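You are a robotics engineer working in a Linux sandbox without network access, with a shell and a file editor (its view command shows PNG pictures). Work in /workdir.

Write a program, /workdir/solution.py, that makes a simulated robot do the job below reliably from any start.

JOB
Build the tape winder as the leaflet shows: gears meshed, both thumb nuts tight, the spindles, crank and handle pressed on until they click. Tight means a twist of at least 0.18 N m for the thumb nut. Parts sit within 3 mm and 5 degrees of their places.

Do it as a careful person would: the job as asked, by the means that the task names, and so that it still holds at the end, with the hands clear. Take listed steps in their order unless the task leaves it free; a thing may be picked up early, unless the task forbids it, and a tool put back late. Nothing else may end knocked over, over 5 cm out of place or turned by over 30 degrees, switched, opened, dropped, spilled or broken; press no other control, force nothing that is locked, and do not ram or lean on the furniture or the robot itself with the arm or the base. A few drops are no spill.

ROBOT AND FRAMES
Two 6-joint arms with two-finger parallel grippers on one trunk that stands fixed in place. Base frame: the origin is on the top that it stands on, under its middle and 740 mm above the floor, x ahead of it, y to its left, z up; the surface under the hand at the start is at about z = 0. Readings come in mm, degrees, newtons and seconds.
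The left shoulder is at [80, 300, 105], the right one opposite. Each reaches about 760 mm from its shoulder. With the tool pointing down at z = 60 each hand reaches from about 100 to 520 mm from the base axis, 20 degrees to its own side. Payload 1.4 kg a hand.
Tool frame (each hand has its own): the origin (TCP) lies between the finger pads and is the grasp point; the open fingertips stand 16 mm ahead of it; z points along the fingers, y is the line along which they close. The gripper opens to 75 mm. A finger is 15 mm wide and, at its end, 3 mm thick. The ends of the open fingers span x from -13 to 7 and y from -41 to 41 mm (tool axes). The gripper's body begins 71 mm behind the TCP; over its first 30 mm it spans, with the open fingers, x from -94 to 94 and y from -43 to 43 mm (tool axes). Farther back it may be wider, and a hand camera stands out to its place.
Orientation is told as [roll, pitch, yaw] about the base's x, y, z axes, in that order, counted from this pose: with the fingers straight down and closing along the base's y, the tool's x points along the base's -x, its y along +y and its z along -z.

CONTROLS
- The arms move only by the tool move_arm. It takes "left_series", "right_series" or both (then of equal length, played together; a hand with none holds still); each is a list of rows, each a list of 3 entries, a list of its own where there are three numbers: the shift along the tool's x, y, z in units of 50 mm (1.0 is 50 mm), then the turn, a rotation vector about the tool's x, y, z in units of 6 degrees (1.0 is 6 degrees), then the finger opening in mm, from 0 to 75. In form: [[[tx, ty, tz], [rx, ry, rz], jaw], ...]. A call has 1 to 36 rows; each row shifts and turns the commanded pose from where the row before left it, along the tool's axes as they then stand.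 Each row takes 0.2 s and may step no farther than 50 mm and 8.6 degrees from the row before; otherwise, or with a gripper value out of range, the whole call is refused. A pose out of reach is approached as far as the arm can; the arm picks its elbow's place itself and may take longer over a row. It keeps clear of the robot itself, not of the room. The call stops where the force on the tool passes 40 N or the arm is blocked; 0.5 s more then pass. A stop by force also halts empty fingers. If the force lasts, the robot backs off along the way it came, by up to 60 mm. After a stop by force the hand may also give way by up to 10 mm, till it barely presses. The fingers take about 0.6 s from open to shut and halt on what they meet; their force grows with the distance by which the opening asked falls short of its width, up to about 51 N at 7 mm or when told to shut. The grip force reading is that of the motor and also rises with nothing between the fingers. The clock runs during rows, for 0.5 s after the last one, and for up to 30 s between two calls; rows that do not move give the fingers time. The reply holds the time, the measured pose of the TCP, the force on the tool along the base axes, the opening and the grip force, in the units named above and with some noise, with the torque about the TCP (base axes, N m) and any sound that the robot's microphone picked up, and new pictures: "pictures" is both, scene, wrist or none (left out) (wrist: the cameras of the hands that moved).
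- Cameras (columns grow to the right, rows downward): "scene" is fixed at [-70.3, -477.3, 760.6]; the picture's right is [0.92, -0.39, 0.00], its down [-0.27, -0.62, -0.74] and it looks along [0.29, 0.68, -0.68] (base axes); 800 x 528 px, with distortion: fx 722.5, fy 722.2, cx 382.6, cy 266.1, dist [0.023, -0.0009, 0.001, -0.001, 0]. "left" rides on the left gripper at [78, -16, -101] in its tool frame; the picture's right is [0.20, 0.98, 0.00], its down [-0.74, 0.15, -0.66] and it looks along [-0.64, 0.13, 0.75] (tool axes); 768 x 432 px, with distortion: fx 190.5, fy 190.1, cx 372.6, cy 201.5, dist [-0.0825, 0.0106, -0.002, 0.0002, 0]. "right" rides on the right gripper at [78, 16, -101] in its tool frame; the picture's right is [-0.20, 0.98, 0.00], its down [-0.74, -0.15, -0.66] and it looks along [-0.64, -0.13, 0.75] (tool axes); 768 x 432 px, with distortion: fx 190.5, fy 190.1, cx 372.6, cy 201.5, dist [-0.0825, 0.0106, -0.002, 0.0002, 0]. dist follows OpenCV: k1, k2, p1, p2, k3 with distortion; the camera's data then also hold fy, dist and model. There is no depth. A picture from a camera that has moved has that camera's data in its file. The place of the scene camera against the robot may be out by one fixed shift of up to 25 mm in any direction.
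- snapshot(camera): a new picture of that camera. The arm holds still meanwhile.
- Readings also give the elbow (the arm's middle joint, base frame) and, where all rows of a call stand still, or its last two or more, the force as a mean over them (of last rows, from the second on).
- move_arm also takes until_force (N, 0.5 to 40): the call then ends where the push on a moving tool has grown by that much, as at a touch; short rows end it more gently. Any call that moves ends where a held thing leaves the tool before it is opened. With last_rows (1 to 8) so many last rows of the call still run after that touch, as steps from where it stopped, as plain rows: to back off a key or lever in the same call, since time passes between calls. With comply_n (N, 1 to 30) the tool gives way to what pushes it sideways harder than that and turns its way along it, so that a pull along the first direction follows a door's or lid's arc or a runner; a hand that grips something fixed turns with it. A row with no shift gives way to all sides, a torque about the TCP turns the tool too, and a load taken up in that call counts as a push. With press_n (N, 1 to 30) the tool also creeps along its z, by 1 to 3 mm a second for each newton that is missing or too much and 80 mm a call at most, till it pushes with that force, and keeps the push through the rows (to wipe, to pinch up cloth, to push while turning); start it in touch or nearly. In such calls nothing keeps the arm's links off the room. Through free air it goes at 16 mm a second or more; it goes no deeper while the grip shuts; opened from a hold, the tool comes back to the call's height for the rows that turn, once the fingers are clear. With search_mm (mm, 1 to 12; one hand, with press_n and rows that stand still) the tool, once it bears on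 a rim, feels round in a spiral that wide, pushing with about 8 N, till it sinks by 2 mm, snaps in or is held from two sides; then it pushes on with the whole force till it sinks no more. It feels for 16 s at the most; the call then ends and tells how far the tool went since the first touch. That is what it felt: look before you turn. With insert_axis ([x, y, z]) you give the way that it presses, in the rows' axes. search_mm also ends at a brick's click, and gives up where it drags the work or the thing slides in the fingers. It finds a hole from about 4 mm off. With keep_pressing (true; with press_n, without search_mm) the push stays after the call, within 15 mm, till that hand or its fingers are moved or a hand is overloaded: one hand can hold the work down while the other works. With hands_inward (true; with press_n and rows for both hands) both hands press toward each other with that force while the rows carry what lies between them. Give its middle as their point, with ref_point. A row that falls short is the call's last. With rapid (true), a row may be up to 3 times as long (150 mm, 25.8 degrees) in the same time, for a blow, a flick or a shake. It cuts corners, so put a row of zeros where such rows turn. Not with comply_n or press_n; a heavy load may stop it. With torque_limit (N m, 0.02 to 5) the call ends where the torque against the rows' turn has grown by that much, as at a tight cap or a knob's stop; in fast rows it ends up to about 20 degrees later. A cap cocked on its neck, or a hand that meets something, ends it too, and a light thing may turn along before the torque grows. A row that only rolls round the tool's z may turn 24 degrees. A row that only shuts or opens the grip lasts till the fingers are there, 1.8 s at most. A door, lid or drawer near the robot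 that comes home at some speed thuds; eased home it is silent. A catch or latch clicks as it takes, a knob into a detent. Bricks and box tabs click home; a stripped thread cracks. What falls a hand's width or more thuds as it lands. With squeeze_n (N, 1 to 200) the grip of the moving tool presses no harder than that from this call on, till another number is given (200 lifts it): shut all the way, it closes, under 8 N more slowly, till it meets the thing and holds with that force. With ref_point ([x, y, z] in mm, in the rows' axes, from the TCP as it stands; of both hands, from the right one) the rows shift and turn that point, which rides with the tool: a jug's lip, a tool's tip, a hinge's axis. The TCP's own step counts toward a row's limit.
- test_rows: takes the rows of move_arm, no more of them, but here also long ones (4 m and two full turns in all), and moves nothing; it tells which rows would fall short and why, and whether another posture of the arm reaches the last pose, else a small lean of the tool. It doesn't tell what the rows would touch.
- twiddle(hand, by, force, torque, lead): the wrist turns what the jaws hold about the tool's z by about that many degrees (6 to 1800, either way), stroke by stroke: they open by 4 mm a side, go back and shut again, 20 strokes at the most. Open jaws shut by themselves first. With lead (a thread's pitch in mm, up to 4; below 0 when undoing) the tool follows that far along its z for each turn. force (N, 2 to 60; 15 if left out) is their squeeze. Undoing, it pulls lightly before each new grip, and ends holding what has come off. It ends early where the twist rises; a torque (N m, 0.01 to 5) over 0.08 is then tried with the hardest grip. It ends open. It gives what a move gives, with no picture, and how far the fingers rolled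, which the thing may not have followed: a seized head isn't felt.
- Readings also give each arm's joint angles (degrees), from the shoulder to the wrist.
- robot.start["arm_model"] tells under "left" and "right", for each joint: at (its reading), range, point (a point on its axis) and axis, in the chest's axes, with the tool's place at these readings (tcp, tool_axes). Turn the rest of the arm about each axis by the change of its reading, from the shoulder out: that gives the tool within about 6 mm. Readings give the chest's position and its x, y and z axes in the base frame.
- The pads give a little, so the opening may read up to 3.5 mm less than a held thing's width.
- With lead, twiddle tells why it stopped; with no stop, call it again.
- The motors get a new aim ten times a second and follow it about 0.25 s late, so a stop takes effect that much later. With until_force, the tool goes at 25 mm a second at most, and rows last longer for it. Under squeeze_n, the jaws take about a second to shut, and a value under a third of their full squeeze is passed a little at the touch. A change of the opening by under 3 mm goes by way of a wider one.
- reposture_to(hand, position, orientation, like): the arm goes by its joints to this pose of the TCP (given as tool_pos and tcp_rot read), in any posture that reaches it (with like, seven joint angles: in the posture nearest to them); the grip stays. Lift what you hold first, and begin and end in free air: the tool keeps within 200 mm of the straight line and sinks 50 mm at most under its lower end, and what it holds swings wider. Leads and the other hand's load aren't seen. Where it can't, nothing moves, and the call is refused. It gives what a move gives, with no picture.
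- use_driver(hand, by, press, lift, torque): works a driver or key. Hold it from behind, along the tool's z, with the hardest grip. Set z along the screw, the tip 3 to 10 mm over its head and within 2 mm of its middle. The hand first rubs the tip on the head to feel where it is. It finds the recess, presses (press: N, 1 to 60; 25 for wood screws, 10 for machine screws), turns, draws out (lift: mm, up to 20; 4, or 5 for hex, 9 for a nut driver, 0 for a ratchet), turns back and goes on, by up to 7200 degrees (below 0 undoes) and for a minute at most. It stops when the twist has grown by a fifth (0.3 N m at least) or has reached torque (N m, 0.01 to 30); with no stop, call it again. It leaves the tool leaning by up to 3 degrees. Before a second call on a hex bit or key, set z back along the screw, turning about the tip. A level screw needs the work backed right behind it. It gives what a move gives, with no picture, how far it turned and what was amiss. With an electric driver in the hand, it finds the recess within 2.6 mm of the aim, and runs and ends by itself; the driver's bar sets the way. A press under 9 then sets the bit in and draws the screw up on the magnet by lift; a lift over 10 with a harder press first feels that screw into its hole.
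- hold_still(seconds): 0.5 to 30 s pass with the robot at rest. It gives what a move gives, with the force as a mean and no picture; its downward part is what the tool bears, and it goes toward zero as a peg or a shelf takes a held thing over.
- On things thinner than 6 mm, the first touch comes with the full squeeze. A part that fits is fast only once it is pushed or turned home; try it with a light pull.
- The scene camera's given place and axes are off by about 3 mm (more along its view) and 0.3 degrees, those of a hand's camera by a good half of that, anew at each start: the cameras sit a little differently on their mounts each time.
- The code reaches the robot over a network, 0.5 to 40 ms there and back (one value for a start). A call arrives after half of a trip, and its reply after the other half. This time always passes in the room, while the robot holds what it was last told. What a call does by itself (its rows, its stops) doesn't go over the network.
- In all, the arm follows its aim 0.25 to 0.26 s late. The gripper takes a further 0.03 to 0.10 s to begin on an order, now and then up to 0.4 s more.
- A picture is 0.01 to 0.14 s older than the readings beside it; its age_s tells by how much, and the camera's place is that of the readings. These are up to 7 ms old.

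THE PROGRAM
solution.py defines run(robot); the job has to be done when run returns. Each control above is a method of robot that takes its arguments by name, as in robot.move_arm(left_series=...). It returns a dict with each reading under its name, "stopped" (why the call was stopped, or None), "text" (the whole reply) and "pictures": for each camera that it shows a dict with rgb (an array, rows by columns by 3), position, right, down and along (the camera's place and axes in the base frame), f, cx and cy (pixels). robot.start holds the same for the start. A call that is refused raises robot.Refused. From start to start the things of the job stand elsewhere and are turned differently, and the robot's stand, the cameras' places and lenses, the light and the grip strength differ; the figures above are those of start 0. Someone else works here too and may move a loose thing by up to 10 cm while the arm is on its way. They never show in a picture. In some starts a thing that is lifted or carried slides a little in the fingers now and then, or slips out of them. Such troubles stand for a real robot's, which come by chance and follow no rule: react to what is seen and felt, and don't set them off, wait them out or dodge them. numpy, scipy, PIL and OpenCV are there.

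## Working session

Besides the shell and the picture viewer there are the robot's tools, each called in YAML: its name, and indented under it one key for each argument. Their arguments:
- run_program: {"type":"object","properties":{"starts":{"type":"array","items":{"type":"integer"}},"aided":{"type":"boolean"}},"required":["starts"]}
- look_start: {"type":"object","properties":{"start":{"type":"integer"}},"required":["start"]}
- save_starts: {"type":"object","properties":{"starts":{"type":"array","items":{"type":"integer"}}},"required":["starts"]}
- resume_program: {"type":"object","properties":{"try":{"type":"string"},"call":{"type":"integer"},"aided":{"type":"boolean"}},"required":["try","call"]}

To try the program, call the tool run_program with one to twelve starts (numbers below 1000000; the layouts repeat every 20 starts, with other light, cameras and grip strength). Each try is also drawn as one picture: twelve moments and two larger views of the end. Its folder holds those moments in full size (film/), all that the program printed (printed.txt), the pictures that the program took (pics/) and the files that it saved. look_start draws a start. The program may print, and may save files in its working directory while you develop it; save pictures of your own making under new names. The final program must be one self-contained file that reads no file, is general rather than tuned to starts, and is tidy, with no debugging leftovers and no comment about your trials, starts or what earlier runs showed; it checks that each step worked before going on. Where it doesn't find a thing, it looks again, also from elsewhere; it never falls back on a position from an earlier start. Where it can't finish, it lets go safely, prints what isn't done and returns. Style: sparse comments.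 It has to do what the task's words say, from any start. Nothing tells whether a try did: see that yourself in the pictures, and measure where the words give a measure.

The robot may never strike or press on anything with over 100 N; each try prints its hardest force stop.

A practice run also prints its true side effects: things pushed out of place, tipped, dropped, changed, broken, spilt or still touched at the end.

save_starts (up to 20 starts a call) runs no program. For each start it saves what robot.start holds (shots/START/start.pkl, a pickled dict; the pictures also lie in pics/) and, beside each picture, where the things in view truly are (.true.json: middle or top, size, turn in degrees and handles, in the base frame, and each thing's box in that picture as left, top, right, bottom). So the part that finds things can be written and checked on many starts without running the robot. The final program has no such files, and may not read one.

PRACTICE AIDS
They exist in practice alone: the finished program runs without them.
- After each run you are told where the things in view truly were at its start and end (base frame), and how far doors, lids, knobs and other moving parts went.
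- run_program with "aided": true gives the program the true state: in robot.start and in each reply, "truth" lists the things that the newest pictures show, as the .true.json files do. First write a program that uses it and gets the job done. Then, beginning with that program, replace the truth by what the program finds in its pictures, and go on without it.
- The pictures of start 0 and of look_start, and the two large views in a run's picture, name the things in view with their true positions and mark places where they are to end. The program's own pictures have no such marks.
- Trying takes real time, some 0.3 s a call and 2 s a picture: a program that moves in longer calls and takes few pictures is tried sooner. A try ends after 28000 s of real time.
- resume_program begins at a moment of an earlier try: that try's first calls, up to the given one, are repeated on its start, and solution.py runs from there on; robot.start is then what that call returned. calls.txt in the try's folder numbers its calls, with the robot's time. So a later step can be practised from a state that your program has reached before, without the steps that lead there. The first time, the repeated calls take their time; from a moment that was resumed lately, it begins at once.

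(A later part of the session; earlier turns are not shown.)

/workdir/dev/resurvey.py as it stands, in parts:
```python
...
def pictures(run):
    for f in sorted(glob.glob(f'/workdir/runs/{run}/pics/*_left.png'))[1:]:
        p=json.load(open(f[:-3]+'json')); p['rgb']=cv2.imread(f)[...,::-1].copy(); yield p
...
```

View /tmp/m.png

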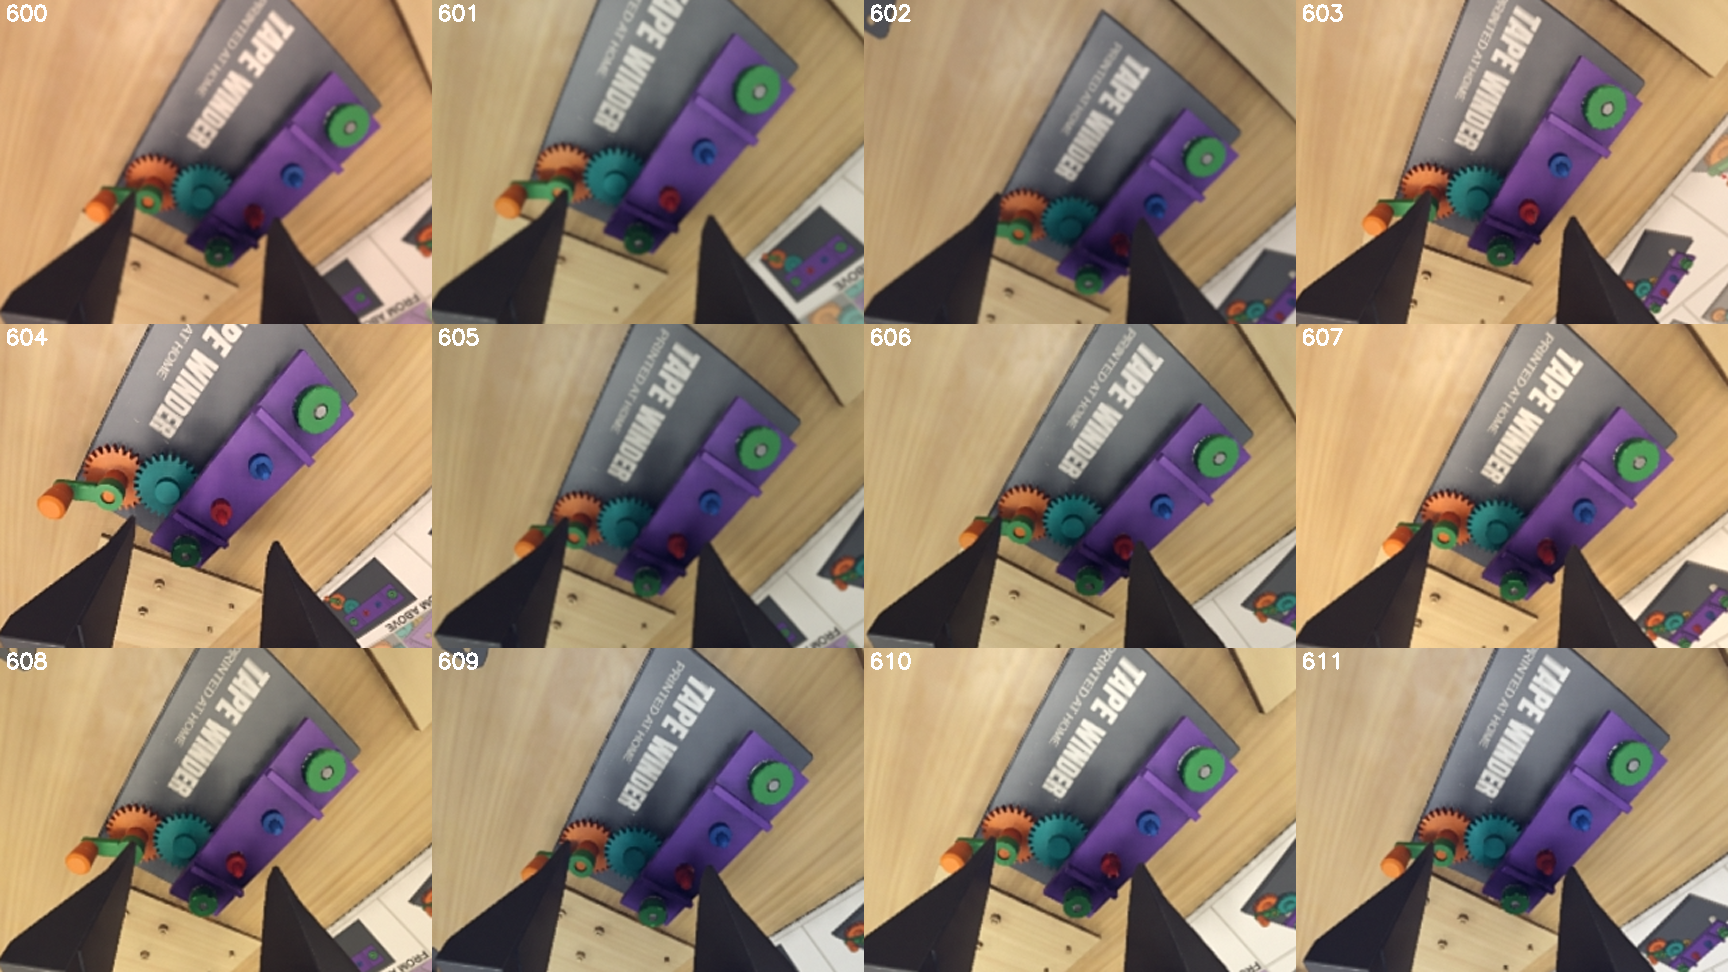

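```bash
cd /workdir && sed -n 1195,1556p solution.py
```

```text
        if abs(arm.width + 1 - kind.width) > 3.5:
            world.lose(body)
            raise Trouble("the fingers missed it")
        place = world.tool() @ self.centred(body)
        if body.parent is None:
            body.T[:2, 3] = place[:2, 3]
            world.loosen(body, spread((1, 1, .2), (.5, .5, 4 * kind.turns)))
            self.likeness = self.look().agreement.get(body, 0)
        if body.T is None:
            body.T = place
        if body.parent is None:
            self.sources[kind] = body.T
        world.set(body, self.centred(body), spread((.4, .15, .5), (.5, 1, .5)), TOOL)
        self.held, arm.load, self.missed = body, kind.width, []
        arm.sounds.clear()
        self.shift(14)

    def centred(self, body):
        """The body's pose on the tool once the fingers have shut on it."""
        T = inv(self.world.tool()) @ self.world.place_of(body)
        T[1, 3] = self.world.fingers.T[1, 3]
        return T

    def put_down(self, place):
        """Stands the held body at a free place on the table, turned as it was found."""
        world, body = self.world, self.held
        self.hover(upright(place + UP * 10, heading(self.sources[body.kind])) @ inv(body.T))
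        for force in (6, 8):
            gap = world.place_of(body)[2, 3] - place[2]
            if gap > 1.5:
                self.press(force, gap, 2.5)
        T = world.place_of(body)
        self.held = self.arm.load = None
        self.arm.wait(2, jaw=body.kind.width + 12)
        world.set(body, upright([*T[:2, 3], place[2]], heading(T)), spread((2, 2, .3), 0))
        self.shift(body.kind.height - body.kind.tips + 8)

    def check_base(self, view):
        world, base = self.world, self.world.base
        if base.T is not None and not borne_out(view, base):
            world.relocate(view, base, [base.T], spread((8, 8, .2), (.1, .1, 5)))
        if base.T is None or not borne_out(view, base):
            world.lose(base)
            raise Trouble("the base is not where it was")

    def poised(self, body, seat, height):
        """The tool's pose with the held body that high over the seat."""
        return raised(self.base @ seat, height) @ inv(body.T)

    def look_at_carrier(self, body, seat):
        """Looks past the held body at the part that is to bear it."""
        carrier, _, play = RIDERS[body.kind]
        self.hover(self.over(self.poised(body, seat, 0) @ pose((0, -20, 0))), picture=True)
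        self.world.loosen(self.world.body(carrier), spread((.4, .4, 0), play))
        self.check_base(self.look())

    def on_carrier(self, kind, seat):
        """The seat, moved along with the part that bears it if that one has play."""
        if kind not in RIDERS:
            return seat
        carrier, peg, _ = RIDERS[kind]
        return upright([*at(self.world.body(carrier).T, peg)[:2], seat[2, 3]], heading(seat))

    def present(self, body, seat, travel):
        """Holds the body just over where it goes on, and looks at both."""
        world = self.world
        self.hover(self.poised(body, seat, travel + 4), picture=True)
        world.loosen(body, spread((.5, .1, 1), (.3, 2, .3)))
        world.loosen(world.base, spread((.5, .5, 0), (0, 0, .3)))
        before, view = body.T, self.look()
        self.check_base(view)
        if not borne_out(view, body, max(.25, .65 * self.likeness)) or norm((body.T - before)[:3, 3]) > 1.5:
            down = -world.tool()[2, :3]
            poses = [nudged(before, np.r_[down * slid, 0, turn * DEG, 0])
                     for slid in (0, 4, 8) for turn in (0, -10, 10)]
            world.relocate(view, body, [body.T] + poses, spread((1.5, .3, 2), (.5, 4, 1)))
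        self.likeness = view.agreement.get(body, 0)

    def mesh(self, body, seat):
        """Twists the gear to and fro under a light push till its teeth drop between those of both neighbours."""
        world = self.world
        yaw, way = heading(world.place_of(body)), -np.sign(self.arm.q[5] + 1e-6)
        self.arm.glide(world.reading_for(self.poised(body, seat, 7.5)), pace=2.5, touching=True, still=2)
        for turn in np.array([8] * 5 + [-8] * 8 + [8] * 3) * way * DEG:
            off = self.off(body, seat)
            if off[2] < 5.5 or norm(off[:2]) > 3.5:
                break
            place = at(self.base @ seat, [0, 0, min(off[2], 9.5) - 3.5])
            self.roll(place, inv(body.T), yaw, yaw + turn, touching=True, still=2)
            yaw += turn

    def clicked(self, body):
        return body.kind in CLICKING and any("snap" in sound for sound in self.arm.sounds)

    def push_home(self, body, seat, travel, leeway):
        """Presses the body down, harder if it sticks on the way. Tells whether it got home."""
        kind, left = body.kind, self.off(body, seat)[2]
        home = 10 if kind is WASHER else min(5, .62 * travel)
        for force in (6, 8, 11, 14) if kind in CLICKING else (6, 8, 11):
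            self.press(force, max(left, 0), 4. if left > 20 else 2.5)
            *aside, left = self.off(body, seat)[:3]
            if self.clicked(body):
                return True
            if norm(aside) > leeway or force > 6 and left > max(travel - 2, home + .8):
                return False
            if kind not in CLICKING and left < (home if force > 6 else home - 2.5):
                return True
        return False

    def insert(self, body, seat, travel, miss):
        """Tries the seat, then points round it that lie that far off."""
        for k in range(5):
            aside = np.r_[spin(UP * (k * np.pi / 2 + miss))[:2, 0] * miss * (k > 0), 0, 0, 0, 0]
            if k:
                self.shift(travel + 6 - self.off(body, seat)[2])
            self.align(self.poised(body, nudged(seat, aside), travel + 4))
            if body.kind is DOUBLE_GEAR:
                self.mesh(body, seat)
            if self.push_home(body, seat, travel, 3.3 + miss / 2):
                return
            if not miss:
                break
        raise Trouble("it does not go on")

    def release(self, body, seat):
        """Lets go, and checks from above that the body sits on its seat."""
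        world, kind = self.world, body.kind
        left = upright(seat[:3, 3], heading(inv(self.base) @ world.place_of(body)))
        self.held = self.arm.load = None
        self.arm.wait(2, jaw=kind.width + 9)
        play = 2 if kind is HANDLE else .3
        sigma = spread((play, play, 2), (1, 1, 3 * bool(kind.teeth or kind.turns)))
        world.set(body, left, sigma, world.base)
        self.shift(max(25, kind.height - kind.tips + 12), still=2, picture=True)
        for again in (False, True):
            if again:
                self.hover(self.askance(raised(world.tool(), 10)), picture=True)
            view = self.look()
            if not borne_out(view, body):
                world.relocate(view, body, [raised(left, z) for z in (0, 4, 8, 13)], sigma)
            if borne_out(view, body) or self.clicked(body):
                break
        if self.clicked(body):
            return
        if not borne_out(view, body, .18):
            world.lose(body)
            raise Trouble("it did not stay where it was put")
        if self.off(body, seat)[2] > 2.5:
            raise Trouble("it stands too high")

    def recover(self):
        """Gets the hand clear after a mishap, with its load if it still has one."""
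        if self.held and not self.arm.load:
            self.world.lose(self.held)
            self.held = None
        if not self.held and self.arm.jaw < self.arm.width - 2:
            self.arm.wait(2, jaw=self.arm.width + 10)
        self.rise()
        if self.arm.knocks > 4:
            raise Trouble("the hand keeps running into something")

    def mount(self, kind, seat, entry):
        world = self.world
        body = min((b for b in world.bodies if b.kind is kind and b not in self.mounted),
                   key=lambda b: np.inf if b.T is None else norm(b.T[:2, 3] - self.arm.pivots[0, :2]))
        travel, tried = entry - seat[2, 3], []
        for _ in range(10):
            try:
                self.search(world.base)
                self.search(body)
                if self.held is not body:
                    self.pick(body, seat, travel)
                leaning = -body.T[2, 2] < np.cos(10 * DEG)
                if kind is HANDLE and leaning or kind in (IDLER, DRIVE) and len(tried) in (2, 5):
                    self.put_down(self.sources[NUT][:3, 3])
                    self.pick(body, seat, travel)
                miss = (0, 1.6, 2.8)[len(tried) % 3]
                turned = self.choose_yaw(body, seat, travel, tried)
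                if kind in RIDERS:
                    self.look_at_carrier(body, turned)
                self.present(body, self.on_carrier(kind, turned), travel)
                aimed = self.on_carrier(kind, turned)
                self.insert(body, aimed, travel, miss)
                self.release(body, aimed)
                self.mounted.append(body)
                return body
            except Trouble as why:
                print(f"{kind.name}: {why}")
                self.recover()
        raise Trouble(f"the {kind.name} is not in place")

    # A nut, given by the point on the base at which its underside is reckoned to be

    def swing(self, point, turn, **options):
        """Turns the hand about the rod, to that many degrees from the arm's direction. Returns how far it went."""
        place = at(self.base, point)
        out = self.arm.radial(pose(place))
        start = wrap(heading(self.world.tool()) - out)
        self.roll(place, NUT_GRIP, out + start, out + turn * DEG, **options)
        return start - wrap(heading(self.world.tool()) - out)

    def take_nut(self, point, squeeze, look):
        """Swings the open fingers back, high enough to clear the deck's rib, and shuts them on the nut."""
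        world, arm = self.world, self.arm
        clear = np.r_[point[:2], max(point[2] + .7, NUT_SEAT + 5.5)]
        lift = at(self.base @ pose(clear), NUT_GRIP[:3, 3])[2] - world.tool()[2, 3]
        if lift > 3:
            self.shift(lift)
        self.swing(clear, STROKE, step=18, jaw=42, picture=look, still=2, torque_limit=.45)
        if arm.reply["stopped"]:
            raise Trouble("the fingers caught on something")
        if look:
            world.loosen(world.base, spread((1, 1, 0), (0, 0, 1)))
            self.check_base(self.look())
        goal = upright(at(self.base, point), heading(world.tool())) @ NUT_GRIP
        if norm(between(world.tool(), goal)[:3]) > 2.5:
            arm.glide(world.reading_for(goal), pace=2)
        arm.wait(1, jaw=0, squeeze_n=squeeze)
        if abs(arm.width + 1 - NUT.width) > 4:
            raise Trouble("the fingers missed it")

    def run_down(self, nut, point, idle):
        """Turns the nut on, stroke by stroke, till it stops. `idle` gathers the twist read while it runs free."""
        arm = self.arm
        for stroke in range(16):
            self.take_nut(point, 20, stroke % 5 == 0)
            step, limit = (15, .25) if point[2] > NUT_SEAT + 1.6 else (7, .12)
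            turned = self.swing(point, -STROKE, step=step, drop=1.5, touching=True, torque_limit=limit)
            stopped, twist = arm.reply["stopped"], arm.reply["left_torque"][2]
            nut.T[2, 3] = point[2] = max(NUT_SEAT, point[2] - PITCH * turned / (2 * np.pi))
            self.world.loosen(nut, spread((0, 0, .3), 0))
            arm.wait(1, jaw=34)
            if not stopped:
                idle.append(twist)
            elif point[2] < NUT_SEAT + 3:
                return
        raise Trouble("it does not come down")

    def tighten(self, point, idle):
        """Turns on in small steps, with the hardest grip, till the twist read is well over the one asked."""
        arm = self.arm
        self.take_nut(point, 200, True)
        place, yaw, twists = at(self.base, point), heading(self.world.tool()), [0.]
        while len(twists) < 32 and np.mean(twists[-3:]) < TWIST:
            self.roll(place, NUT_GRIP, yaw, yaw - 4 * DEG, 1.5, touching=True, still=2)
            twists.append(arm.reply["left_torque"][2] - idle)
            yaw -= 4 * DEG
        arm.play(line(arm.aim, arm.read))
        arm.wait(1, jaw=34)
        twist = np.mean(twists[-3:])
        if twist < TWIST:
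            raise Trouble("it is not tight yet")
        print(f"thumb nut: tightened with {twist:.2f} N m")

    def screw(self, nut, seat):
        point, idle = seat[:3, 3].copy(), []
        for _ in range(4):
            try:
                self.search(self.world.base)
                place = at(self.base, point)
                above = upright(place + UP * 20, self.arm.radial(pose(place)) + STROKE * DEG)
                self.hover(above @ NUT_GRIP, jaw=42, picture=True)
                self.check_base(self.look())
                self.shift(max(point[2], NUT_SEAT + 5) - point[2] - 19)
                self.run_down(nut, point, idle)
                self.tighten(point, np.median(idle or .1))
                self.shift(25)
                return
            except Trouble as why:
                print(f"thumb nut: {why}")
                self.recover()
        raise Trouble("the thumb nut is not tight")

    # The crank

    def crank_angle(self):
        x, y = self.world.body(HANDLE).T[:2, 3] - STUDS[2]
        return np.arctan2(x, -y) % (2 * np.pi)

    def turn_hub(self):
        """Takes the crank by its hub, with its arm on the camera's side, and turns it. Returns the angle reached."""
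        world, arm, grip = self.world, self.arm, tool_pose((0, 0, 3 + TIP))
        axis = self.base @ CRANK_SEAT
        out = arm.radial(axis)
        yaw = out + np.clip(wrap(heading(self.base) + self.crank_angle() + np.pi / 2 - out), -100 * DEG, 100 * DEG)
        self.hover(upright(axis[:3, 3] + UP * 16, yaw) @ grip, jaw=CRANK.width + 14, picture=True)
        self.check_base(self.look())
        place, turn = at(self.base, CRANK_SEAT[:3, 3]), CRANK_AT_REST - self.crank_angle()
        goal = upright(place, yaw) @ grip
        self.align(raised(goal, 16))
        if self.descend(goal, 2) > 4:
            raise Trouble("something is in the fingers' way")
        arm.wait(1, jaw=0, squeeze_n=15)
        if abs(arm.width + 1 - CRANK.width) > 3.5:
            raise Trouble("the fingers missed it")
        yaw = heading(world.tool())
        self.roll(place, grip, yaw, yaw + turn, drop=1., step=5, touching=True, still=2, torque_limit=.2)
        arm.wait(1, jaw=CRANK.width + 14)
        return CRANK_AT_REST + wrap(heading(world.tool()) - yaw - turn)

    def turn_crank(self):
        """Turns the crank, on the side away from the deck, till it is seen to point as in the leaflet."""
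        world, crank, handle = self.world, self.world.body(CRANK), self.world.body(HANDLE)
        for attempt in range(6):
            try:
                self.search(world.base)
                turned = upright(CRANK_SEAT[:3, 3], self.turn_hub())
                world.set(crank, turned, spread((.3, .3, .5), (1.5, 1.5, 3)), world.base)
                world.set(handle, turned @ pose(RIDERS[HANDLE][1]), spread((2, 2, .7), (1.5, 1.5, 0)), world.base)
                self.shift(45, still=2, picture=True)
                view = self.look()
                seen = borne_out(view, handle, .15) or borne_out(view, crank)
                if seen and abs(CRANK_AT_REST - self.crank_angle()) < (1.4 + .3 * attempt) * DEG:
                    return
            except Trouble as why:
                print(f"crank: {why}")
                self.recover()
        raise Trouble("the crank does not point as in the leaflet")

    # The whole

    def build(self, steps):
        """Works through the steps, striking off each one that is done."""
        while steps:
            kind, seat, entry = steps[0]
            body = self.mount(kind, seat, entry)
            if kind is NUT:
                self.screw(body, seat)
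            if kind is HANDLE:
                self.turn_crank()
            del steps[0]

    def inspect(self):
        """Looks the winder over from two sides. Returns the names of the outer parts that neither view bears out."""
        self.rise()
        self.arm.wait(1, jaw=75)
        x, y = self.base[:2, 3]
        views = [self.visit(x - 10, y + side, 135, yaw, 0) for side, yaw in ((-25, 0), (-10, -70))]
        outer = [b for b in self.mounted if b.kind not in (BEARING, SPINDLE_GEAR, PILLAR, WASHER)]
        return [b.kind.name for b in outer if not any(borne_out(view, b, .15) for view in views)]

    def withdraw(self):
        """Puts back whatever is still held and takes the hand clear."""
        if self.held:
            self.put_down(self.sources[self.held.kind][:3, 3])
        self.rise()
        self.arm.follow(self.arm.route(raised(self.arm.read, 30)), jaw=75)


def run(robot):
    builder, steps = Builder(robot), list(STEPS)
    try:
        builder.survey()
        builder.build(steps)
        amiss = builder.inspect()
        print(f"Not seen in place at the end: {', '.join(amiss)}." if amiss else "The tape winder is built.")
    except (Trouble, robot.Refused) as why:
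        print(f"Stopped: {why}. Not done: {', '.join(step[0].name for step in steps)}.")
    try:
        builder.withdraw()
    except (Trouble, robot.Refused):
        robot.move_arm(left_series=[[[0, 0, 0], [0, 0, 0], 75]])
```

run_program:
  starts: [612,613,614,615,616,617,618,619,5308,71429,284467,930152]

```text
start 612: the program ran to its end; ended at 1019 s after 392 calls; force stops 0; side effects: none; picture: runs/041_start612/film.png
truly, at the start (base frame, mm): winder base middle [305.0, 200.0, 38.0], turned -90.0 degrees; ball bearing middle [239.0, 17.0, 19.0], turned -90.0 degrees; ball bearing middle [239.0, -45.0, 19.0], turned -90.0 degrees; ball bearing middle [239.0, -107.0, 19.0], turned -90.0 degrees; crank gear middle [248.0, 506.0, 28.0], turned -95.0 degrees; double gear middle [238.0, 387.0, 23.0], turned -95.0 degrees; spindle gear middle [310.0, 376.0, 32.0], turned -95.0 degrees; cassette deck middle [386.0, 435.0, 26.0], turned -95.0 degrees; pillar middle [401.0, 17.0, 26.0], turned -90.0 degrees; washer middle [293.0, 17.0, 19.0], turned -90.0 degrees; pillar middle [401.0, -45.0, 26.0], turned -90.0 degrees; washer middle [293.0, -45.0, 19.0], turned -90.0 degrees; thumb nut middle [347.0, 17.0, 16.0], turned -90.0 degrees; thumb nut middle [347.0, -45.0, 16.0], turned -90.0 degrees; drive spindle middle [293.0, -107.0, 20.0], turned -90.0 degrees; idler spindle middle [347.0, -107.0, 20.0], turned -90.0 degrees
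truly, at the end (base frame, mm): winder base middle [305.0, 200.0, 38.0], turned -90.0 degrees; crank gear middle [260.0, 135.0, 37.0], turned 2.0 degrees; double gear middle [298.0, 158.0, 32.0], turned -19.0 degrees; cassette deck middle [335.0, 201.0, 58.0], turned -90.0 degrees; pillar middle [334.0, 132.0, 33.0], turned -162.0 degrees; washer middle [335.0, 132.0, 59.0], turned -136.0 degrees; washer middle [335.0, 268.0, 59.0], turned -123.0 degrees; thumb nut middle [335.0, 132.0, 67.0], turned -155.0 degrees; thumb nut middle [335.0, 268.0, 67.0], turned 123.0 degrees; drive spindle middle [336.0, 179.0, 69.0], turned 15.0 degrees; idler spindle middle [335.0, 222.0, 69.0], turned -115.0 degrees; crank arm middle [247.0, 127.0, 56.0], turned -149.0 degrees; crank handle middle [230.0, 117.0, 67.0], turned 59.0 degrees; pink record cloth middle [634.0, -244.0, 15.0]; winder parts board middle [320.0, -44.0, 11.0], turned -90.0 degrees; leaflet middle [592.0, 206.0, 133.0], turned -92.0 degrees
thumb nut: tightened with 0.33 N m
thumb nut: tightened with 0.33 N m
The tape winder is built.

start 613: the program ran to its end; ended at 967 s after 376 calls; force stops 0; side effects: none; picture: runs/041_start613/film.png
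truly, at the start (base frame, mm): winder base middle [305.0, 200.0, 38.0], turned -90.0 degrees; ball bearing middle [239.0, 17.0, 19.0], turned -90.0 degrees; ball bearing middle [239.0, -45.0, 19.0], turned -90.0 degrees; ball bearing middle [239.0, -107.0, 19.0], turned -90.0 degrees; crank gear middle [224.0, 524.0, 28.0], turned -98.0 degrees; double gear middle [207.0, 405.0, 23.0], turned -98.0 degrees; spindle gear middle [279.0, 390.0, 32.0], turned -98.0 degrees; cassette deck middle [357.0, 444.0, 26.0], turned -98.0 degrees; pillar middle [401.0, 17.0, 26.0], turned -90.0 degrees; washer middle [293.0, 17.0, 19.0], turned -90.0 degrees; pillar middle [401.0, -45.0, 26.0], turned -90.0 degrees; washer middle [293.0, -45.0, 19.0], turned -90.0 degrees; thumb nut middle [347.0, 17.0, 16.0], turned -90.0 degrees; thumb nut middle [347.0, -45.0, 16.0], turned -90.0 degrees; drive spindle middle [293.0, -107.0, 20.0], turned -90.0 degrees; idler spindle middle [347.0, -107.0, 20.0], turned -90.0 degrees
truly, at the end (base frame, mm): winder base middle [305.0, 200.0, 38.0], turned -90.0 degrees; crank gear middle [261.0, 137.0, 37.0], turned -16.0 degrees; double gear middle [298.0, 159.0, 32.0], turned -104.0 degrees; cassette deck middle [336.0, 201.0, 58.0], turned -91.0 degrees; pillar middle [335.0, 133.0, 33.0], turned -162.0 degrees; washer middle [335.0, 132.0, 59.0], turned -136.0 degrees; thumb nut middle [335.0, 132.0, 67.0], turned -155.0 degrees; thumb nut middle [336.0, 268.0, 67.0], turned 122.0 degrees; drive spindle middle [336.0, 179.0, 69.0], turned 14.0 degrees; idler spindle middle [336.0, 222.0, 69.0], turned -115.0 degrees; crank arm middle [248.0, 129.0, 56.0], turned -150.0 degrees; crank handle middle [231.0, 119.0, 67.0], turned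 -140.0 degrees; pink record cloth middle [634.0, -244.0, 15.0]; winder parts board middle [320.0, -45.0, 11.0], turned -90.0 degrees; leaflet middle [590.0, 253.0, 133.0], turned -89.0 degrees; gear board middle [283.0, 455.0, 9.0], turned -98.0 degrees
thumb nut: tightened with 0.30 N m
thumb nut: tightened with 0.34 N m
The tape winder is built.

start 614: the program ran to its end; ended at 1017 s after 398 calls; force stops 0; side effects: none; picture: runs/041_start614/film.png
truly, at the start (base frame, mm): winder base middle [305.0, 200.0, 38.0], turned -90.0 degrees; ball bearing middle [239.0, 17.0, 19.0], turned -90.0 degrees; ball bearing middle [239.0, -45.0, 19.0], turned -90.0 degrees; ball bearing middle [239.0, -107.0, 19.0], turned -90.0 degrees; crank gear middle [272.0, 535.0, 28.0], turned -99.0 degrees; double gear middle [253.0, 417.0, 23.0], turned -99.0 degrees; spindle gear middle [325.0, 400.0, 32.0], turned -99.0 degrees; cassette deck middle [404.0, 454.0, 26.0], turned -99.0 degrees; pillar middle [401.0, 17.0, 26.0], turned -90.0 degrees; washer middle [293.0, 17.0, 19.0], turned -90.0 degrees; pillar middle [401.0, -45.0, 26.0], turned -90.0 degrees; washer middle [293.0, -45.0, 19.0], turned -90.0 degrees; thumb nut middle [347.0, 17.0, 16.0], turned -90.0 degrees; thumb nut middle [347.0, -45.0, 16.0], turned -90.0 degrees; drive spindle middle [293.0, -107.0, 20.0], turned -90.0 degrees; idler spindle middle [347.0, -107.0, 20.0], turned -90.0 degrees
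truly, at the end (base frame, mm): winder base middle [305.0, 200.0, 38.0], turned -90.0 degrees; crank gear middle [260.0, 136.0, 37.0], turned -27.0 degrees; double gear middle [298.0, 158.0, 32.0], turned -87.0 degrees; cassette deck middle [336.0, 200.0, 58.0], turned -90.0 degrees; thumb nut middle [335.0, 132.0, 67.0], turned -154.0 degrees; thumb nut middle [335.0, 268.0, 67.0], turned -77.0 degrees; drive spindle middle [336.0, 178.0, 69.0], turned 3.0 degrees; idler spindle middle [336.0, 221.0, 69.0], turned -115.0 degrees; crank arm middle [246.0, 128.0, 55.0], turned -150.0 degrees; crank handle middle [229.0, 118.0, 67.0], turned -142.0 degrees; pink record cloth middle [634.0, -244.0, 15.0]; winder parts board middle [320.0, -45.0, 11.0], turned -90.0 degrees; leaflet middle [596.0, 209.0, 133.0], turned -91.0 degrees; gear board middle [330.0, 465.0, 9.0], turned -99.0 degrees
spindle gear: it is not where it was
thumb nut: tightened with 0.35 N m
thumb nut: tightened with 0.29 N m
The tape winder is built.

start 615: the program ran to its end; ended at 1020 s after 396 calls; force stops 0; side effects: none; picture: runs/041_start615/film.png
truly, at the start (base frame, mm): winder base middle [265.0, 187.0, 38.0], turned -97.0 degrees; ball bearing middle [239.0, 17.0, 19.0], turned -90.0 degrees; ball bearing middle [239.0, -45.0, 19.0], turned -90.0 degrees; ball bearing middle [239.0, -107.0, 19.0], turned -90.0 degrees; crank gear middle [252.0, 501.0, 28.0], turned -90.0 degrees; double gear middle [251.0, 381.0, 23.0], turned -90.0 degrees; spindle gear middle [324.0, 375.0, 32.0], turned -90.0 degrees; cassette deck middle [394.0, 439.0, 26.0], turned -90.0 degrees; pillar middle [401.0, 17.0, 26.0], turned -90.0 degrees; washer middle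 [293.0, 17.0, 19.0], turned -90.0 degrees; pillar middle [401.0, -45.0, 26.0], turned -90.0 degrees; washer middle [293.0, -45.0, 19.0], turned -90.0 degrees; thumb nut middle [347.0, 17.0, 16.0], turned -90.0 degrees; thumb nut middle [347.0, -45.0, 16.0], turned -90.0 degrees; drive spindle middle [293.0, -107.0, 20.0], turned -90.0 degrees; idler spindle middle [347.0, -107.0, 20.0], turned -90.0 degrees
truly, at the end (base frame, mm): winder base middle [265.0, 187.0, 38.0], turned -97.0 degrees; crank gear middle [214.0, 129.0, 37.0], turned -19.0 degrees; double gear middle [253.0, 146.0, 32.0], turned -28.0 degrees; cassette deck middle [296.0, 183.0, 58.0], turned -97.0 degrees; pillar middle [287.0, 116.0, 33.0], turned -9.0 degrees; washer middle [287.0, 116.0, 59.0], turned -139.0 degrees; thumb nut middle [287.0, 116.0, 67.0], turned -163.0 degrees; thumb nut middle [304.0, 251.0, 67.0], turned -83.0 degrees; drive spindle middle [293.0, 161.0, 69.0], turned -10.0 degrees; idler spindle middle [298.0, 204.0, 69.0], turned -121.0 degrees; crank arm middle [199.0, 123.0, 56.0], turned -157.0 degrees; crank handle middle [181.0, 115.0, 67.0], turned -149.0 degrees; pink record cloth middle [634.0, -244.0, 15.0]; winder parts board middle [320.0, -45.0, 11.0], turned -90.0 degrees; gear board middle [319.0, 440.0, 9.0], turned -90.0 degrees; leaflet middle [594.0, 241.0, 133.0], turned -85.0 degrees
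double gear: it does not go on
thumb nut: tightened with 0.35 N m
thumb nut: tightened with 0.32 N m
crank: it does not go on
The tape winder is built.

start 616: the program ran to its end; ended at 1209 s after 483 calls; force stops 0; side effects: none; picture: runs/041_start616/film.png
truly, at the start (base frame, mm): winder base middle [305.0, 200.0, 38.0], turned -90.0 degrees; ball bearing middle [239.0, 17.0, 19.0], turned -90.0 degrees; ball bearing middle [239.0, -45.0, 19.0], turned -90.0 degrees; ball bearing middle [239.0, -107.0, 19.0], turned -90.0 degrees; crank gear middle [250.0, 530.0, 28.0], turned -94.0 degrees; double gear middle [242.0, 411.0, 23.0], turned -94.0 degrees; spindle gear middle [314.0, 401.0, 32.0], turned -94.0 degrees; cassette deck middle [388.0, 461.0, 26.0], turned -94.0 degrees; pillar middle [401.0, 17.0, 26.0], turned -90.0 degrees; washer middle [293.0, 17.0, 19.0], turned -90.0 degrees; pillar middle [401.0, -45.0, 26.0], turned -90.0 degrees; washer middle [293.0, -45.0, 19.0], turned -90.0 degrees; thumb nut middle [347.0, 17.0, 16.0], turned -90.0 degrees; thumb nut middle [347.0, -45.0, 16.0], turned -90.0 degrees; drive spindle middle [293.0, -107.0, 20.0], turned -90.0 degrees; idler spindle middle [347.0, -107.0, 20.0], turned -90.0 degrees
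truly, at the end (base frame, mm): winder base middle [306.0, 200.0, 38.0], turned -90.0 degrees; crank gear middle [261.0, 137.0, 37.0], turned 15.0 degrees; double gear middle [299.0, 158.0, 32.0], turned -89.0 degrees; cassette deck middle [336.0, 200.0, 58.0], turned -90.0 degrees; washer middle [336.0, 133.0, 59.0], turned -137.0 degrees; washer middle [336.0, 268.0, 59.0], turned -123.0 degrees; thumb nut middle [336.0, 132.0, 67.0], turned -158.0 degrees; thumb nut middle [336.0, 268.0, 67.0], turned -72.0 degrees; drive spindle middle [337.0, 178.0, 69.0], turned 27.0 degrees; idler spindle middle [336.0, 221.0, 69.0], turned -115.0 degrees; crank arm middle [248.0, 128.0, 56.0], turned -148.0 degrees; crank handle middle [231.0, 118.0, 67.0], turned 60.0 degrees; pink record cloth middle [634.0, -244.0, 15.0]; winder parts board middle [320.0, -44.0, 11.0], turned -90.0 degrees; leaflet middle [596.0, 169.0, 133.0], turned -91.0 degrees; gear board middle [314.0, 466.0, 9.0], turned -94.0 degrees
spindle gear: it does not go on
crank gear: it is not where it was
double gear: it does not go on
washer: it does not go on
thumb nut: tightened with 0.35 N m
thumb nut: it does not go on
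thumb nut: tightened with 0.29 N m
crank: it does not go on
The tape winder is built.

start 617: the program ran to its end; ended at 1100 s after 436 calls; force stops 0; side effects: none; picture: runs/041_start617/film.png
truly, at the start (base frame, mm): winder base middle [305.0, 200.0, 38.0], turned -90.0 degrees; ball bearing middle [239.0, 17.0, 19.0], turned -90.0 degrees; ball bearing middle [239.0, -45.0, 19.0], turned -90.0 degrees; ball bearing middle [239.0, -107.0, 19.0], turned -90.0 degrees; crank gear middle [244.0, 516.0, 28.0], turned -90.0 degrees; double gear middle [243.0, 396.0, 23.0], turned -90.0 degrees; spindle gear middle [316.0, 390.0, 32.0], turned -90.0 degrees; cassette deck middle [387.0, 455.0, 26.0], turned -90.0 degrees; pillar middle [401.0, 17.0, 26.0], turned -90.0 degrees; washer middle [293.0, 17.0, 19.0], turned -90.0 degrees; pillar middle [401.0, -45.0, 26.0], turned -90.0 degrees; washer middle [293.0, -45.0, 19.0], turned -90.0 degrees; thumb nut middle [347.0, 17.0, 16.0], turned -90.0 degrees; thumb nut middle [347.0, -45.0, 16.0], turned -90.0 degrees; drive spindle middle [293.0, -107.0, 20.0], turned -90.0 degrees; idler spindle middle [347.0, -107.0, 20.0], turned -90.0 degrees
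truly, at the end (base frame, mm): winder base middle [305.0, 200.0, 38.0], turned -90.0 degrees; crank gear middle [261.0, 136.0, 37.0], turned 1.0 degrees; double gear middle [298.0, 158.0, 32.0], turned -87.0 degrees; cassette deck middle [335.0, 200.0, 58.0], turned -90.0 degrees; pillar middle [334.0, 132.0, 33.0], turned -162.0 degrees; washer middle [335.0, 132.0, 59.0], turned -135.0 degrees; thumb nut middle [335.0, 132.0, 67.0], turned -155.0 degrees; thumb nut middle [335.0, 268.0, 67.0], turned 115.0 degrees; drive spindle middle [335.0, 178.0, 69.0], turned 13.0 degrees; idler spindle middle [335.0, 221.0, 69.0], turned -116.0 degrees; crank arm middle [247.0, 128.0, 56.0], turned -150.0 degrees; crank handle middle [230.0, 118.0, 67.0], turned 50.0 degrees; pink record cloth middle [634.0, -244.0, 15.0]; winder parts board middle [320.0, -45.0, 11.0], turned -90.0 degrees; leaflet middle [593.0, 224.0, 133.0], turned -90.0 degrees; gear board middle [312.0, 455.0, 9.0], turned -90.0 degrees
washer: it does not go on
thumb nut: tightened with 0.33 N m
thumb nut: it is not where it was
thumb nut: tightened with 0.32 N m
The tape winder is built.

start 618: the program ran to its end; ended at 1162 s after 465 calls; force stops 0; side effects: none; picture: runs/041_start618/film.png
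truly, at the start (base frame, mm): winder base middle [305.0, 200.0, 38.0], turned -90.0 degrees; ball bearing middle [239.0, 17.0, 19.0], turned -90.0 degrees; ball bearing middle [239.0, -45.0, 19.0], turned -90.0 degrees; ball bearing middle [239.0, -107.0, 19.0], turned -90.0 degrees; crank gear middle [258.0, 522.0, 28.0], turned -90.0 degrees; double gear middle [257.0, 402.0, 23.0], turned -90.0 degrees; spindle gear middle [330.0, 397.0, 32.0], turned -90.0 degrees; cassette deck middle [401.0, 462.0, 26.0], turned -90.0 degrees; pillar middle [401.0, 17.0, 26.0], turned -90.0 degrees; washer middle [293.0, 17.0, 19.0], turned -90.0 degrees; pillar middle [401.0, -45.0, 26.0], turned -90.0 degrees; washer middle [293.0, -45.0, 19.0], turned -90.0 degrees; thumb nut middle [347.0, 17.0, 16.0], turned -90.0 degrees; thumb nut middle [347.0, -45.0, 16.0], turned -90.0 degrees; drive spindle middle [293.0, -107.0, 20.0], turned -90.0 degrees; idler spindle middle [347.0, -107.0, 20.0], turned -90.0 degrees
truly, at the end (base frame, mm): winder base middle [306.0, 200.0, 38.0], turned -90.0 degrees; crank gear middle [261.0, 137.0, 37.0], turned -1.0 degrees; double gear middle [299.0, 159.0, 32.0], turned -20.0 degrees; cassette deck middle [336.0, 200.0, 58.0], turned -91.0 degrees; pillar middle [335.0, 133.0, 33.0], turned -162.0 degrees; washer middle [335.0, 132.0, 59.0], turned -136.0 degrees; washer middle [336.0, 268.0, 59.0], turned -124.0 degrees; thumb nut middle [335.0, 132.0, 67.0], turned -155.0 degrees; thumb nut middle [336.0, 268.0, 67.0], turned 123.0 degrees; drive spindle middle [336.0, 178.0, 69.0], turned 16.0 degrees; idler spindle middle [336.0, 222.0, 69.0], turned -115.0 degrees; crank arm middle [247.0, 129.0, 56.0], turned -150.0 degrees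; crank handle middle [231.0, 119.0, 67.0], turned 58.0 degrees; pink record cloth middle [634.0, -244.0, 15.0]; winder parts board middle [321.0, -45.0, 11.0], turned -90.0 degrees; leaflet middle [581.0, 139.0, 133.0], turned -90.0 degrees
bearing: it does not go on
washer: it does not go on
thumb nut: tightened with 0.31 N m
thumb nut: tightened with 0.34 N m
crank: it does not go on
The tape winder is built.

start 619: the program ran to its end; ended at 1143 s after 468 calls; force stops 0; side effects: none; picture: runs/041_start619/film.png
truly, at the start (base frame, mm): winder base middle [268.0, 190.0, 38.0], turned -91.0 degrees; ball bearing middle [239.0, 17.0, 19.0], turned -90.0 degrees; ball bearing middle [239.0, -45.0, 19.0], turned -90.0 degrees; ball bearing middle [239.0, -107.0, 19.0], turned -90.0 degrees; crank gear middle [232.0, 508.0, 28.0], turned -97.0 degrees; double gear middle [218.0, 389.0, 23.0], turned -97.0 degrees; spindle gear middle [290.0, 375.0, 32.0], turned -97.0 degrees; cassette deck middle [367.0, 432.0, 26.0], turned -97.0 degrees; pillar middle [401.0, 17.0, 26.0], turned -90.0 degrees; washer middle [293.0, 17.0, 19.0], turned -90.0 degrees; pillar middle [401.0, -45.0, 26.0], turned -90.0 degrees; washer middle [293.0, -45.0, 19.0], turned -90.0 degrees; thumb nut middle [347.0, 17.0, 16.0], turned -90.0 degrees; thumb nut middle [347.0, -45.0, 16.0], turned -90.0 degrees; drive spindle middle [293.0, -107.0, 20.0], turned -90.0 degrees; idler spindle middle [347.0, -107.0, 20.0], turned -90.0 degrees
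truly, at the end (base frame, mm): winder base middle [268.0, 190.0, 38.0], turned -91.0 degrees; crank gear middle [223.0, 125.0, 37.0], turned 7.0 degrees; double gear middle [260.0, 148.0, 32.0], turned -28.0 degrees; cassette deck middle [298.0, 190.0, 58.0], turned -91.0 degrees; pillar middle [297.0, 122.0, 33.0], turned -168.0 degrees; washer middle [297.0, 122.0, 59.0], turned -131.0 degrees; washer middle [299.0, 257.0, 59.0], turned -129.0 degrees; thumb nut middle [297.0, 121.0, 67.0], turned -158.0 degrees; thumb nut middle [299.0, 257.0, 67.0], turned 119.0 degrees; drive spindle middle [299.0, 168.0, 69.0], turned 111.0 degrees; idler spindle middle [299.0, 211.0, 69.0], turned -120.0 degrees; crank arm middle [209.0, 117.0, 56.0], turned -150.0 degrees; crank handle middle [192.0, 107.0, 67.0], turned 53.0 degrees; pink record cloth middle [634.0, -244.0, 15.0]; winder parts board middle [320.0, -44.0, 11.0], turned -90.0 degrees; gear board middle [292.0, 441.0, 9.0], turned -97.0 degrees
bearing: something is in the fingers' way
double gear: it does not go on
thumb nut: tightened with 0.32 N m
thumb nut: tightened with 0.32 N m
The tape winder is built.

start 5308: the program ran to its end; ended at 1073 s after 416 calls; force stops 0; side effects: none; picture: runs/041_start5308/film.png
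truly, at the start (base frame, mm): winder base middle [262.0, 193.0, 38.0], turned -94.0 degrees; ball bearing middle [239.0, 17.0, 19.0], turned -90.0 degrees; ball bearing middle [239.0, -45.0, 19.0], turned -90.0 degrees; ball bearing middle [239.0, -107.0, 19.0], turned -90.0 degrees; crank gear middle [220.0, 520.0, 28.0], turned -96.0 degrees; double gear middle [207.0, 401.0, 23.0], turned -96.0 degrees; spindle gear middle [279.0, 388.0, 32.0], turned -96.0 degrees; cassette deck middle [356.0, 445.0, 26.0], turned -96.0 degrees; pillar middle [401.0, 17.0, 26.0], turned -90.0 degrees; washer middle [293.0, 17.0, 19.0], turned -90.0 degrees; pillar middle [401.0, -45.0, 26.0], turned -90.0 degrees; washer middle [293.0, -45.0, 19.0], turned -90.0 degrees; thumb nut middle [347.0, 17.0, 16.0], turned -90.0 degrees; thumb nut middle [347.0, -45.0, 16.0], turned -90.0 degrees; drive spindle middle [293.0, -107.0, 20.0], turned -90.0 degrees; idler spindle middle [347.0, -107.0, 20.0], turned -90.0 degrees
truly, at the end (base frame, mm): winder base middle [262.0, 193.0, 38.0], turned -94.0 degrees; crank gear middle [214.0, 131.0, 37.0], turned -19.0 degrees; double gear middle [253.0, 152.0, 32.0], turned -108.0 degrees; cassette deck middle [292.0, 191.0, 58.0], turned -94.0 degrees; pillar middle [288.0, 123.0, 33.0], turned -7.0 degrees; washer middle [288.0, 124.0, 59.0], turned -126.0 degrees; thumb nut middle [288.0, 123.0, 67.0], turned -156.0 degrees; thumb nut middle [296.0, 259.0, 67.0], turned -96.0 degrees; drive spindle middle [291.0, 169.0, 69.0], turned -44.0 degrees; idler spindle middle [294.0, 213.0, 69.0], turned -119.0 degrees; crank arm middle [200.0, 124.0, 56.0], turned -152.0 degrees; crank handle middle [183.0, 115.0, 67.0], turned -146.0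 degrees; pink record cloth middle [634.0, -244.0, 15.0]; winder parts board middle [320.0, -45.0, 11.0], turned -90.0 degrees; gear board middle [281.0, 453.0, 9.0], turned -96.0 degrees; leaflet middle [595.0, 231.0, 133.0], turned -91.0 degrees
bearing: it does not go on
washer: it does not go on
thumb nut: tightened with 0.32 N m
thumb nut: tightened with 0.30 N m
drive spindle: it does not go on
The tape winder is built.

start 71429: the program ran to its end; ended at 1044 s after 391 calls; force stops 0; side effects: none; picture: runs/041_start71429/film.png
truly, at the start (base frame, mm): winder base middle [273.0, 186.0, 38.0], turned -90.0 degrees; ball bearing middle [237.0, 8.0, 19.0], turned -90.0 degrees; ball bearing middle [237.0, -54.0, 19.0], turned -90.0 degrees; crank gear middle [260.0, 544.0, 28.0], turned -103.0 degrees; double gear middle [233.0, 427.0, 23.0], turned -103.0 degrees; spindle gear middle [303.0, 405.0, 32.0], turned -103.0 degrees; cassette deck middle [385.0, 453.0, 26.0], turned -103.0 degrees; pillar middle [399.0, 9.0, 26.0], turned -90.0 degrees; washer middle [291.0, 8.0, 19.0], turned -90.0 degrees; pillar middle [399.0, -53.0, 26.0], turned -90.0 degrees; washer middle [291.0, -54.0, 19.0], turned -90.0 degrees; thumb nut middle [345.0, 9.0, 16.0], turned -90.0 degrees; thumb nut middle [345.0, -53.0, 16.0], turned -90.0 degrees; drive spindle middle [292.0, -116.0, 20.0], turned -90.0 degrees; idler spindle middle [346.0, -115.0, 20.0], turned -90.0 degrees; crank arm middle [328.0, 513.0, 19.0], turned -103.0 degrees
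truly, at the end (base frame, mm): winder base middle [273.0, 186.0, 38.0], turned -90.0 degrees; crank gear middle [230.0, 121.0, 37.0], turned -34.0 degrees; double gear middle [266.0, 144.0, 32.0], turned -119.0 degrees; spindle gear middle [304.0, 164.0, 41.0], turned -62.0 degrees; cassette deck middle [303.0, 186.0, 58.0], turned -90.0 degrees; washer middle [304.0, 118.0, 59.0], turned -125.0 degrees; pillar middle [303.0, 254.0, 33.0], turned -56.0 degrees; washer middle [304.0, 254.0, 59.0], turned -129.0 degrees; thumb nut middle [304.0, 118.0, 67.0], turned -160.0 degrees; thumb nut middle [303.0, 254.0, 67.0], turned -73.0 degrees; drive spindle middle [304.0, 164.0, 69.0], turned 26.0 degrees; idler spindle middle [303.0, 208.0, 69.0], turned -119.0 degrees; crank arm middle [216.0, 114.0, 56.0], turned -151.0 degrees; crank handle middle [199.0, 104.0, 67.0], turned -131.0 degrees; pink record cloth middle [634.0, -244.0, 15.0]; winder parts board middle [319.0, -53.0, 11.0], turned -90.0 degrees
thumb nut: tightened with 0.36 N m
thumb nut: tightened with 0.32 N m
crank: it does not go on
The tape winder is built.

start 284467: the program ran to its end; ended at 1130 s after 452 calls; force stops 0; side effects: none; picture: runs/041_start284467/film.png
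truly, at the start (base frame, mm): winder base middle [305.0, 200.0, 38.0], turned -90.0 degrees; ball bearing middle [239.0, 17.0, 19.0], turned -90.0 degrees; ball bearing middle [239.0, -45.0, 19.0], turned -90.0 degrees; ball bearing middle [239.0, -107.0, 19.0], turned -90.0 degrees; crank gear middle [224.0, 529.0, 28.0], turned -92.0 degrees; double gear middle [219.0, 409.0, 23.0], turned -92.0 degrees; spindle gear middle [292.0, 401.0, 32.0], turned -92.0 degrees; cassette deck middle [365.0, 463.0, 26.0], turned -92.0 degrees; pillar middle [401.0, 17.0, 26.0], turned -90.0 degrees; washer middle [293.0, 17.0, 19.0], turned -90.0 degrees; pillar middle [401.0, -45.0, 26.0], turned -90.0 degrees; washer middle [293.0, -45.0, 19.0], turned -90.0 degrees; thumb nut middle [347.0, 17.0, 16.0], turned -90.0 degrees; thumb nut middle [347.0, -45.0, 16.0], turned -90.0 degrees; drive spindle middle [293.0, -107.0, 20.0], turned -90.0 degrees; idler spindle middle [347.0, -107.0, 20.0], turned -90.0 degrees
truly, at the end (base frame, mm): winder base middle [305.0, 200.0, 38.0], turned -90.0 degrees; crank gear middle [261.0, 136.0, 37.0], turned -8.0 degrees; double gear middle [298.0, 158.0, 32.0], turned -26.0 degrees; cassette deck middle [335.0, 200.0, 58.0], turned -91.0 degrees; pillar middle [335.0, 133.0, 33.0], turned 1.0 degrees; washer middle [336.0, 133.0, 59.0], turned -135.0 degrees; thumb nut middle [335.0, 132.0, 67.0], turned -149.0 degrees; thumb nut middle [335.0, 268.0, 67.0], turned -74.0 degrees; drive spindle middle [336.0, 178.0, 69.0], turned 10.0 degrees; idler spindle middle [336.0, 221.0, 69.0], turned -114.0 degrees; crank arm middle [247.0, 128.0, 56.0], turned -150.0 degrees; crank handle middle [230.0, 118.0, 67.0], turned 58.0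 degrees; pink record cloth middle [634.0, -244.0, 15.0]; winder parts board middle [320.0, -45.0, 11.0], turned -90.0 degrees; leaflet middle [591.0, 161.0, 133.0], turned -88.0 degrees; gear board middle [290.0, 466.0, 9.0], turned -92.0 degrees
double gear: it does not go on
thumb nut: tightened with 0.31 N m
thumb nut: tightened with 0.30 N m
crank: it does not go on
The tape winder is built.

start 930152: the program ran to its end; ended at 979 s after 374 calls; force stops 0; side effects: none; picture: runs/041_start930152/film.png
truly, at the start (base frame, mm): winder base middle [305.0, 200.0, 38.0], turned -90.0 degrees; ball bearing middle [239.0, 17.0, 19.0], turned -90.0 degrees; ball bearing middle [239.0, -45.0, 19.0], turned -90.0 degrees; ball bearing middle [239.0, -107.0, 19.0], turned -90.0 degrees; crank gear middle [248.0, 506.0, 28.0], turned -95.0 degrees; double gear middle [238.0, 387.0, 23.0], turned -95.0 degrees; spindle gear middle [310.0, 376.0, 32.0], turned -95.0 degrees; cassette deck middle [386.0, 435.0, 26.0], turned -95.0 degrees; pillar middle [401.0, 17.0, 26.0], turned -90.0 degrees; washer middle [293.0, 17.0, 19.0], turned -90.0 degrees; pillar middle [401.0, -45.0, 26.0], turned -90.0 degrees; washer middle [293.0, -45.0, 19.0], turned -90.0 degrees; thumb nut middle [347.0, 17.0, 16.0], turned -90.0 degrees; thumb nut middle [347.0, -45.0, 16.0], turned -90.0 degrees; drive spindle middle [293.0, -107.0, 20.0], turned -90.0 degrees; idler spindle middle [347.0, -107.0, 20.0], turned -90.0 degrees
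truly, at the end (base frame, mm): winder base middle [305.0, 200.0, 38.0], turned -90.0 degrees; crank gear middle [260.0, 135.0, 37.0], turned 1.0 degrees; double gear middle [298.0, 158.0, 32.0], turned -16.0 degrees; spindle gear middle [336.0, 179.0, 41.0], turned -26.0 degrees; cassette deck middle [335.0, 201.0, 58.0], turned -90.0 degrees; pillar middle [334.0, 132.0, 33.0], turned -162.0 degrees; washer middle [335.0, 132.0, 59.0], turned -133.0 degrees; pillar middle [335.0, 268.0, 33.0], turned -52.0 degrees; washer middle [335.0, 268.0, 59.0], turned -123.0 degrees; thumb nut middle [335.0, 132.0, 67.0], turned -154.0 degrees; thumb nut middle [335.0, 268.0, 67.0], turned 124.0 degrees; drive spindle middle [336.0, 179.0, 69.0], turned 13.0 degrees; idler spindle middle [335.0, 222.0, 69.0], turned -115.0 degrees; crank arm middle [246.0, 127.0, 56.0], turned -150.0 degrees; crank handle middle [229.0, 117.0, 67.0], turned 59.0 degrees; pink record cloth middle [634.0, -244.0, 15.0]
thumb nut: tightened with 0.35 N m
thumb nut: tightened with 0.32 N m
The tape winder is built.
```

save_starts:
  starts: [107]

```text
shots/107: start.pkl, pics/000_scene.true.json, pics/000_right.true.json, pics/000_left.true.json
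```

```bash
cd /workdir && python3 - <<'E'
import glob,cv2,numpy as np
ims=[]
for d in sorted(glob.glob('runs/041_*')):
    f=sorted(glob.glob(d+'/pics/*_left.png'))[-2]
    im=cv2.imread(f)[20:260,220:540]
    im=cv2.resize(im,None,fx=1.35,fy=1.35,interpolation=cv2.INTER_CUBIC)
    cv2.putText(im,d.split('start')[1],(5,20),0,0.7,(255,255,255),2)
    ims.append(im)
cv2.imwrite('/tmp/m.png',np.vstack([np.hstack(ims[i:i+4]) for i in (0,4,8)]))
im=cv2.imread('shots/107/pics/000_left.png')
print(im.shape, im.reshape(-1,3).mean(0), np.percentile(im,[0,1,5,10,25,50,75]))
E
ls -la shots/107/pics
```

```text
(432, 768, 3) [248.23160204 241.61262719 241.33335745] [ 50. 115. 179. 211. 250. 254. 255.]
total 1472
drwxr-xr-x 2 agent agent   4096 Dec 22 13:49 .
drwxr-xr-x 3 agent agent   4096 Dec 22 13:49 ..
-rw-r--r-- 1 agent agent    272 Jan  1  1970 000_left.json
-rw-r--r-- 1 agent agent 434665 Jan  1  1970 000_left.png
-rw-r--r-- 1 agent agent   2517 Jan  1  1970 000_left.true.json
-rw-r--r-- 1 agent agent    274 Jan  1  1970 000_right.json
-rw-r--r-- 1 agent agent 400465 Jan  1  1970 000_right.png
-rw-r--r-- 1 agent agent   2460 Jan  1  1970 000_right.true.json
-rw-r--r-- 1 agent agent    268 Jan  1  1970 000_scene.json
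-rw-r--r-- 1 agent agent 631184 Jan  1  1970 000_scene.png
-rw-r--r-- 1 agent agent   2642 Jan  1  1970 000_scene.true.json
```

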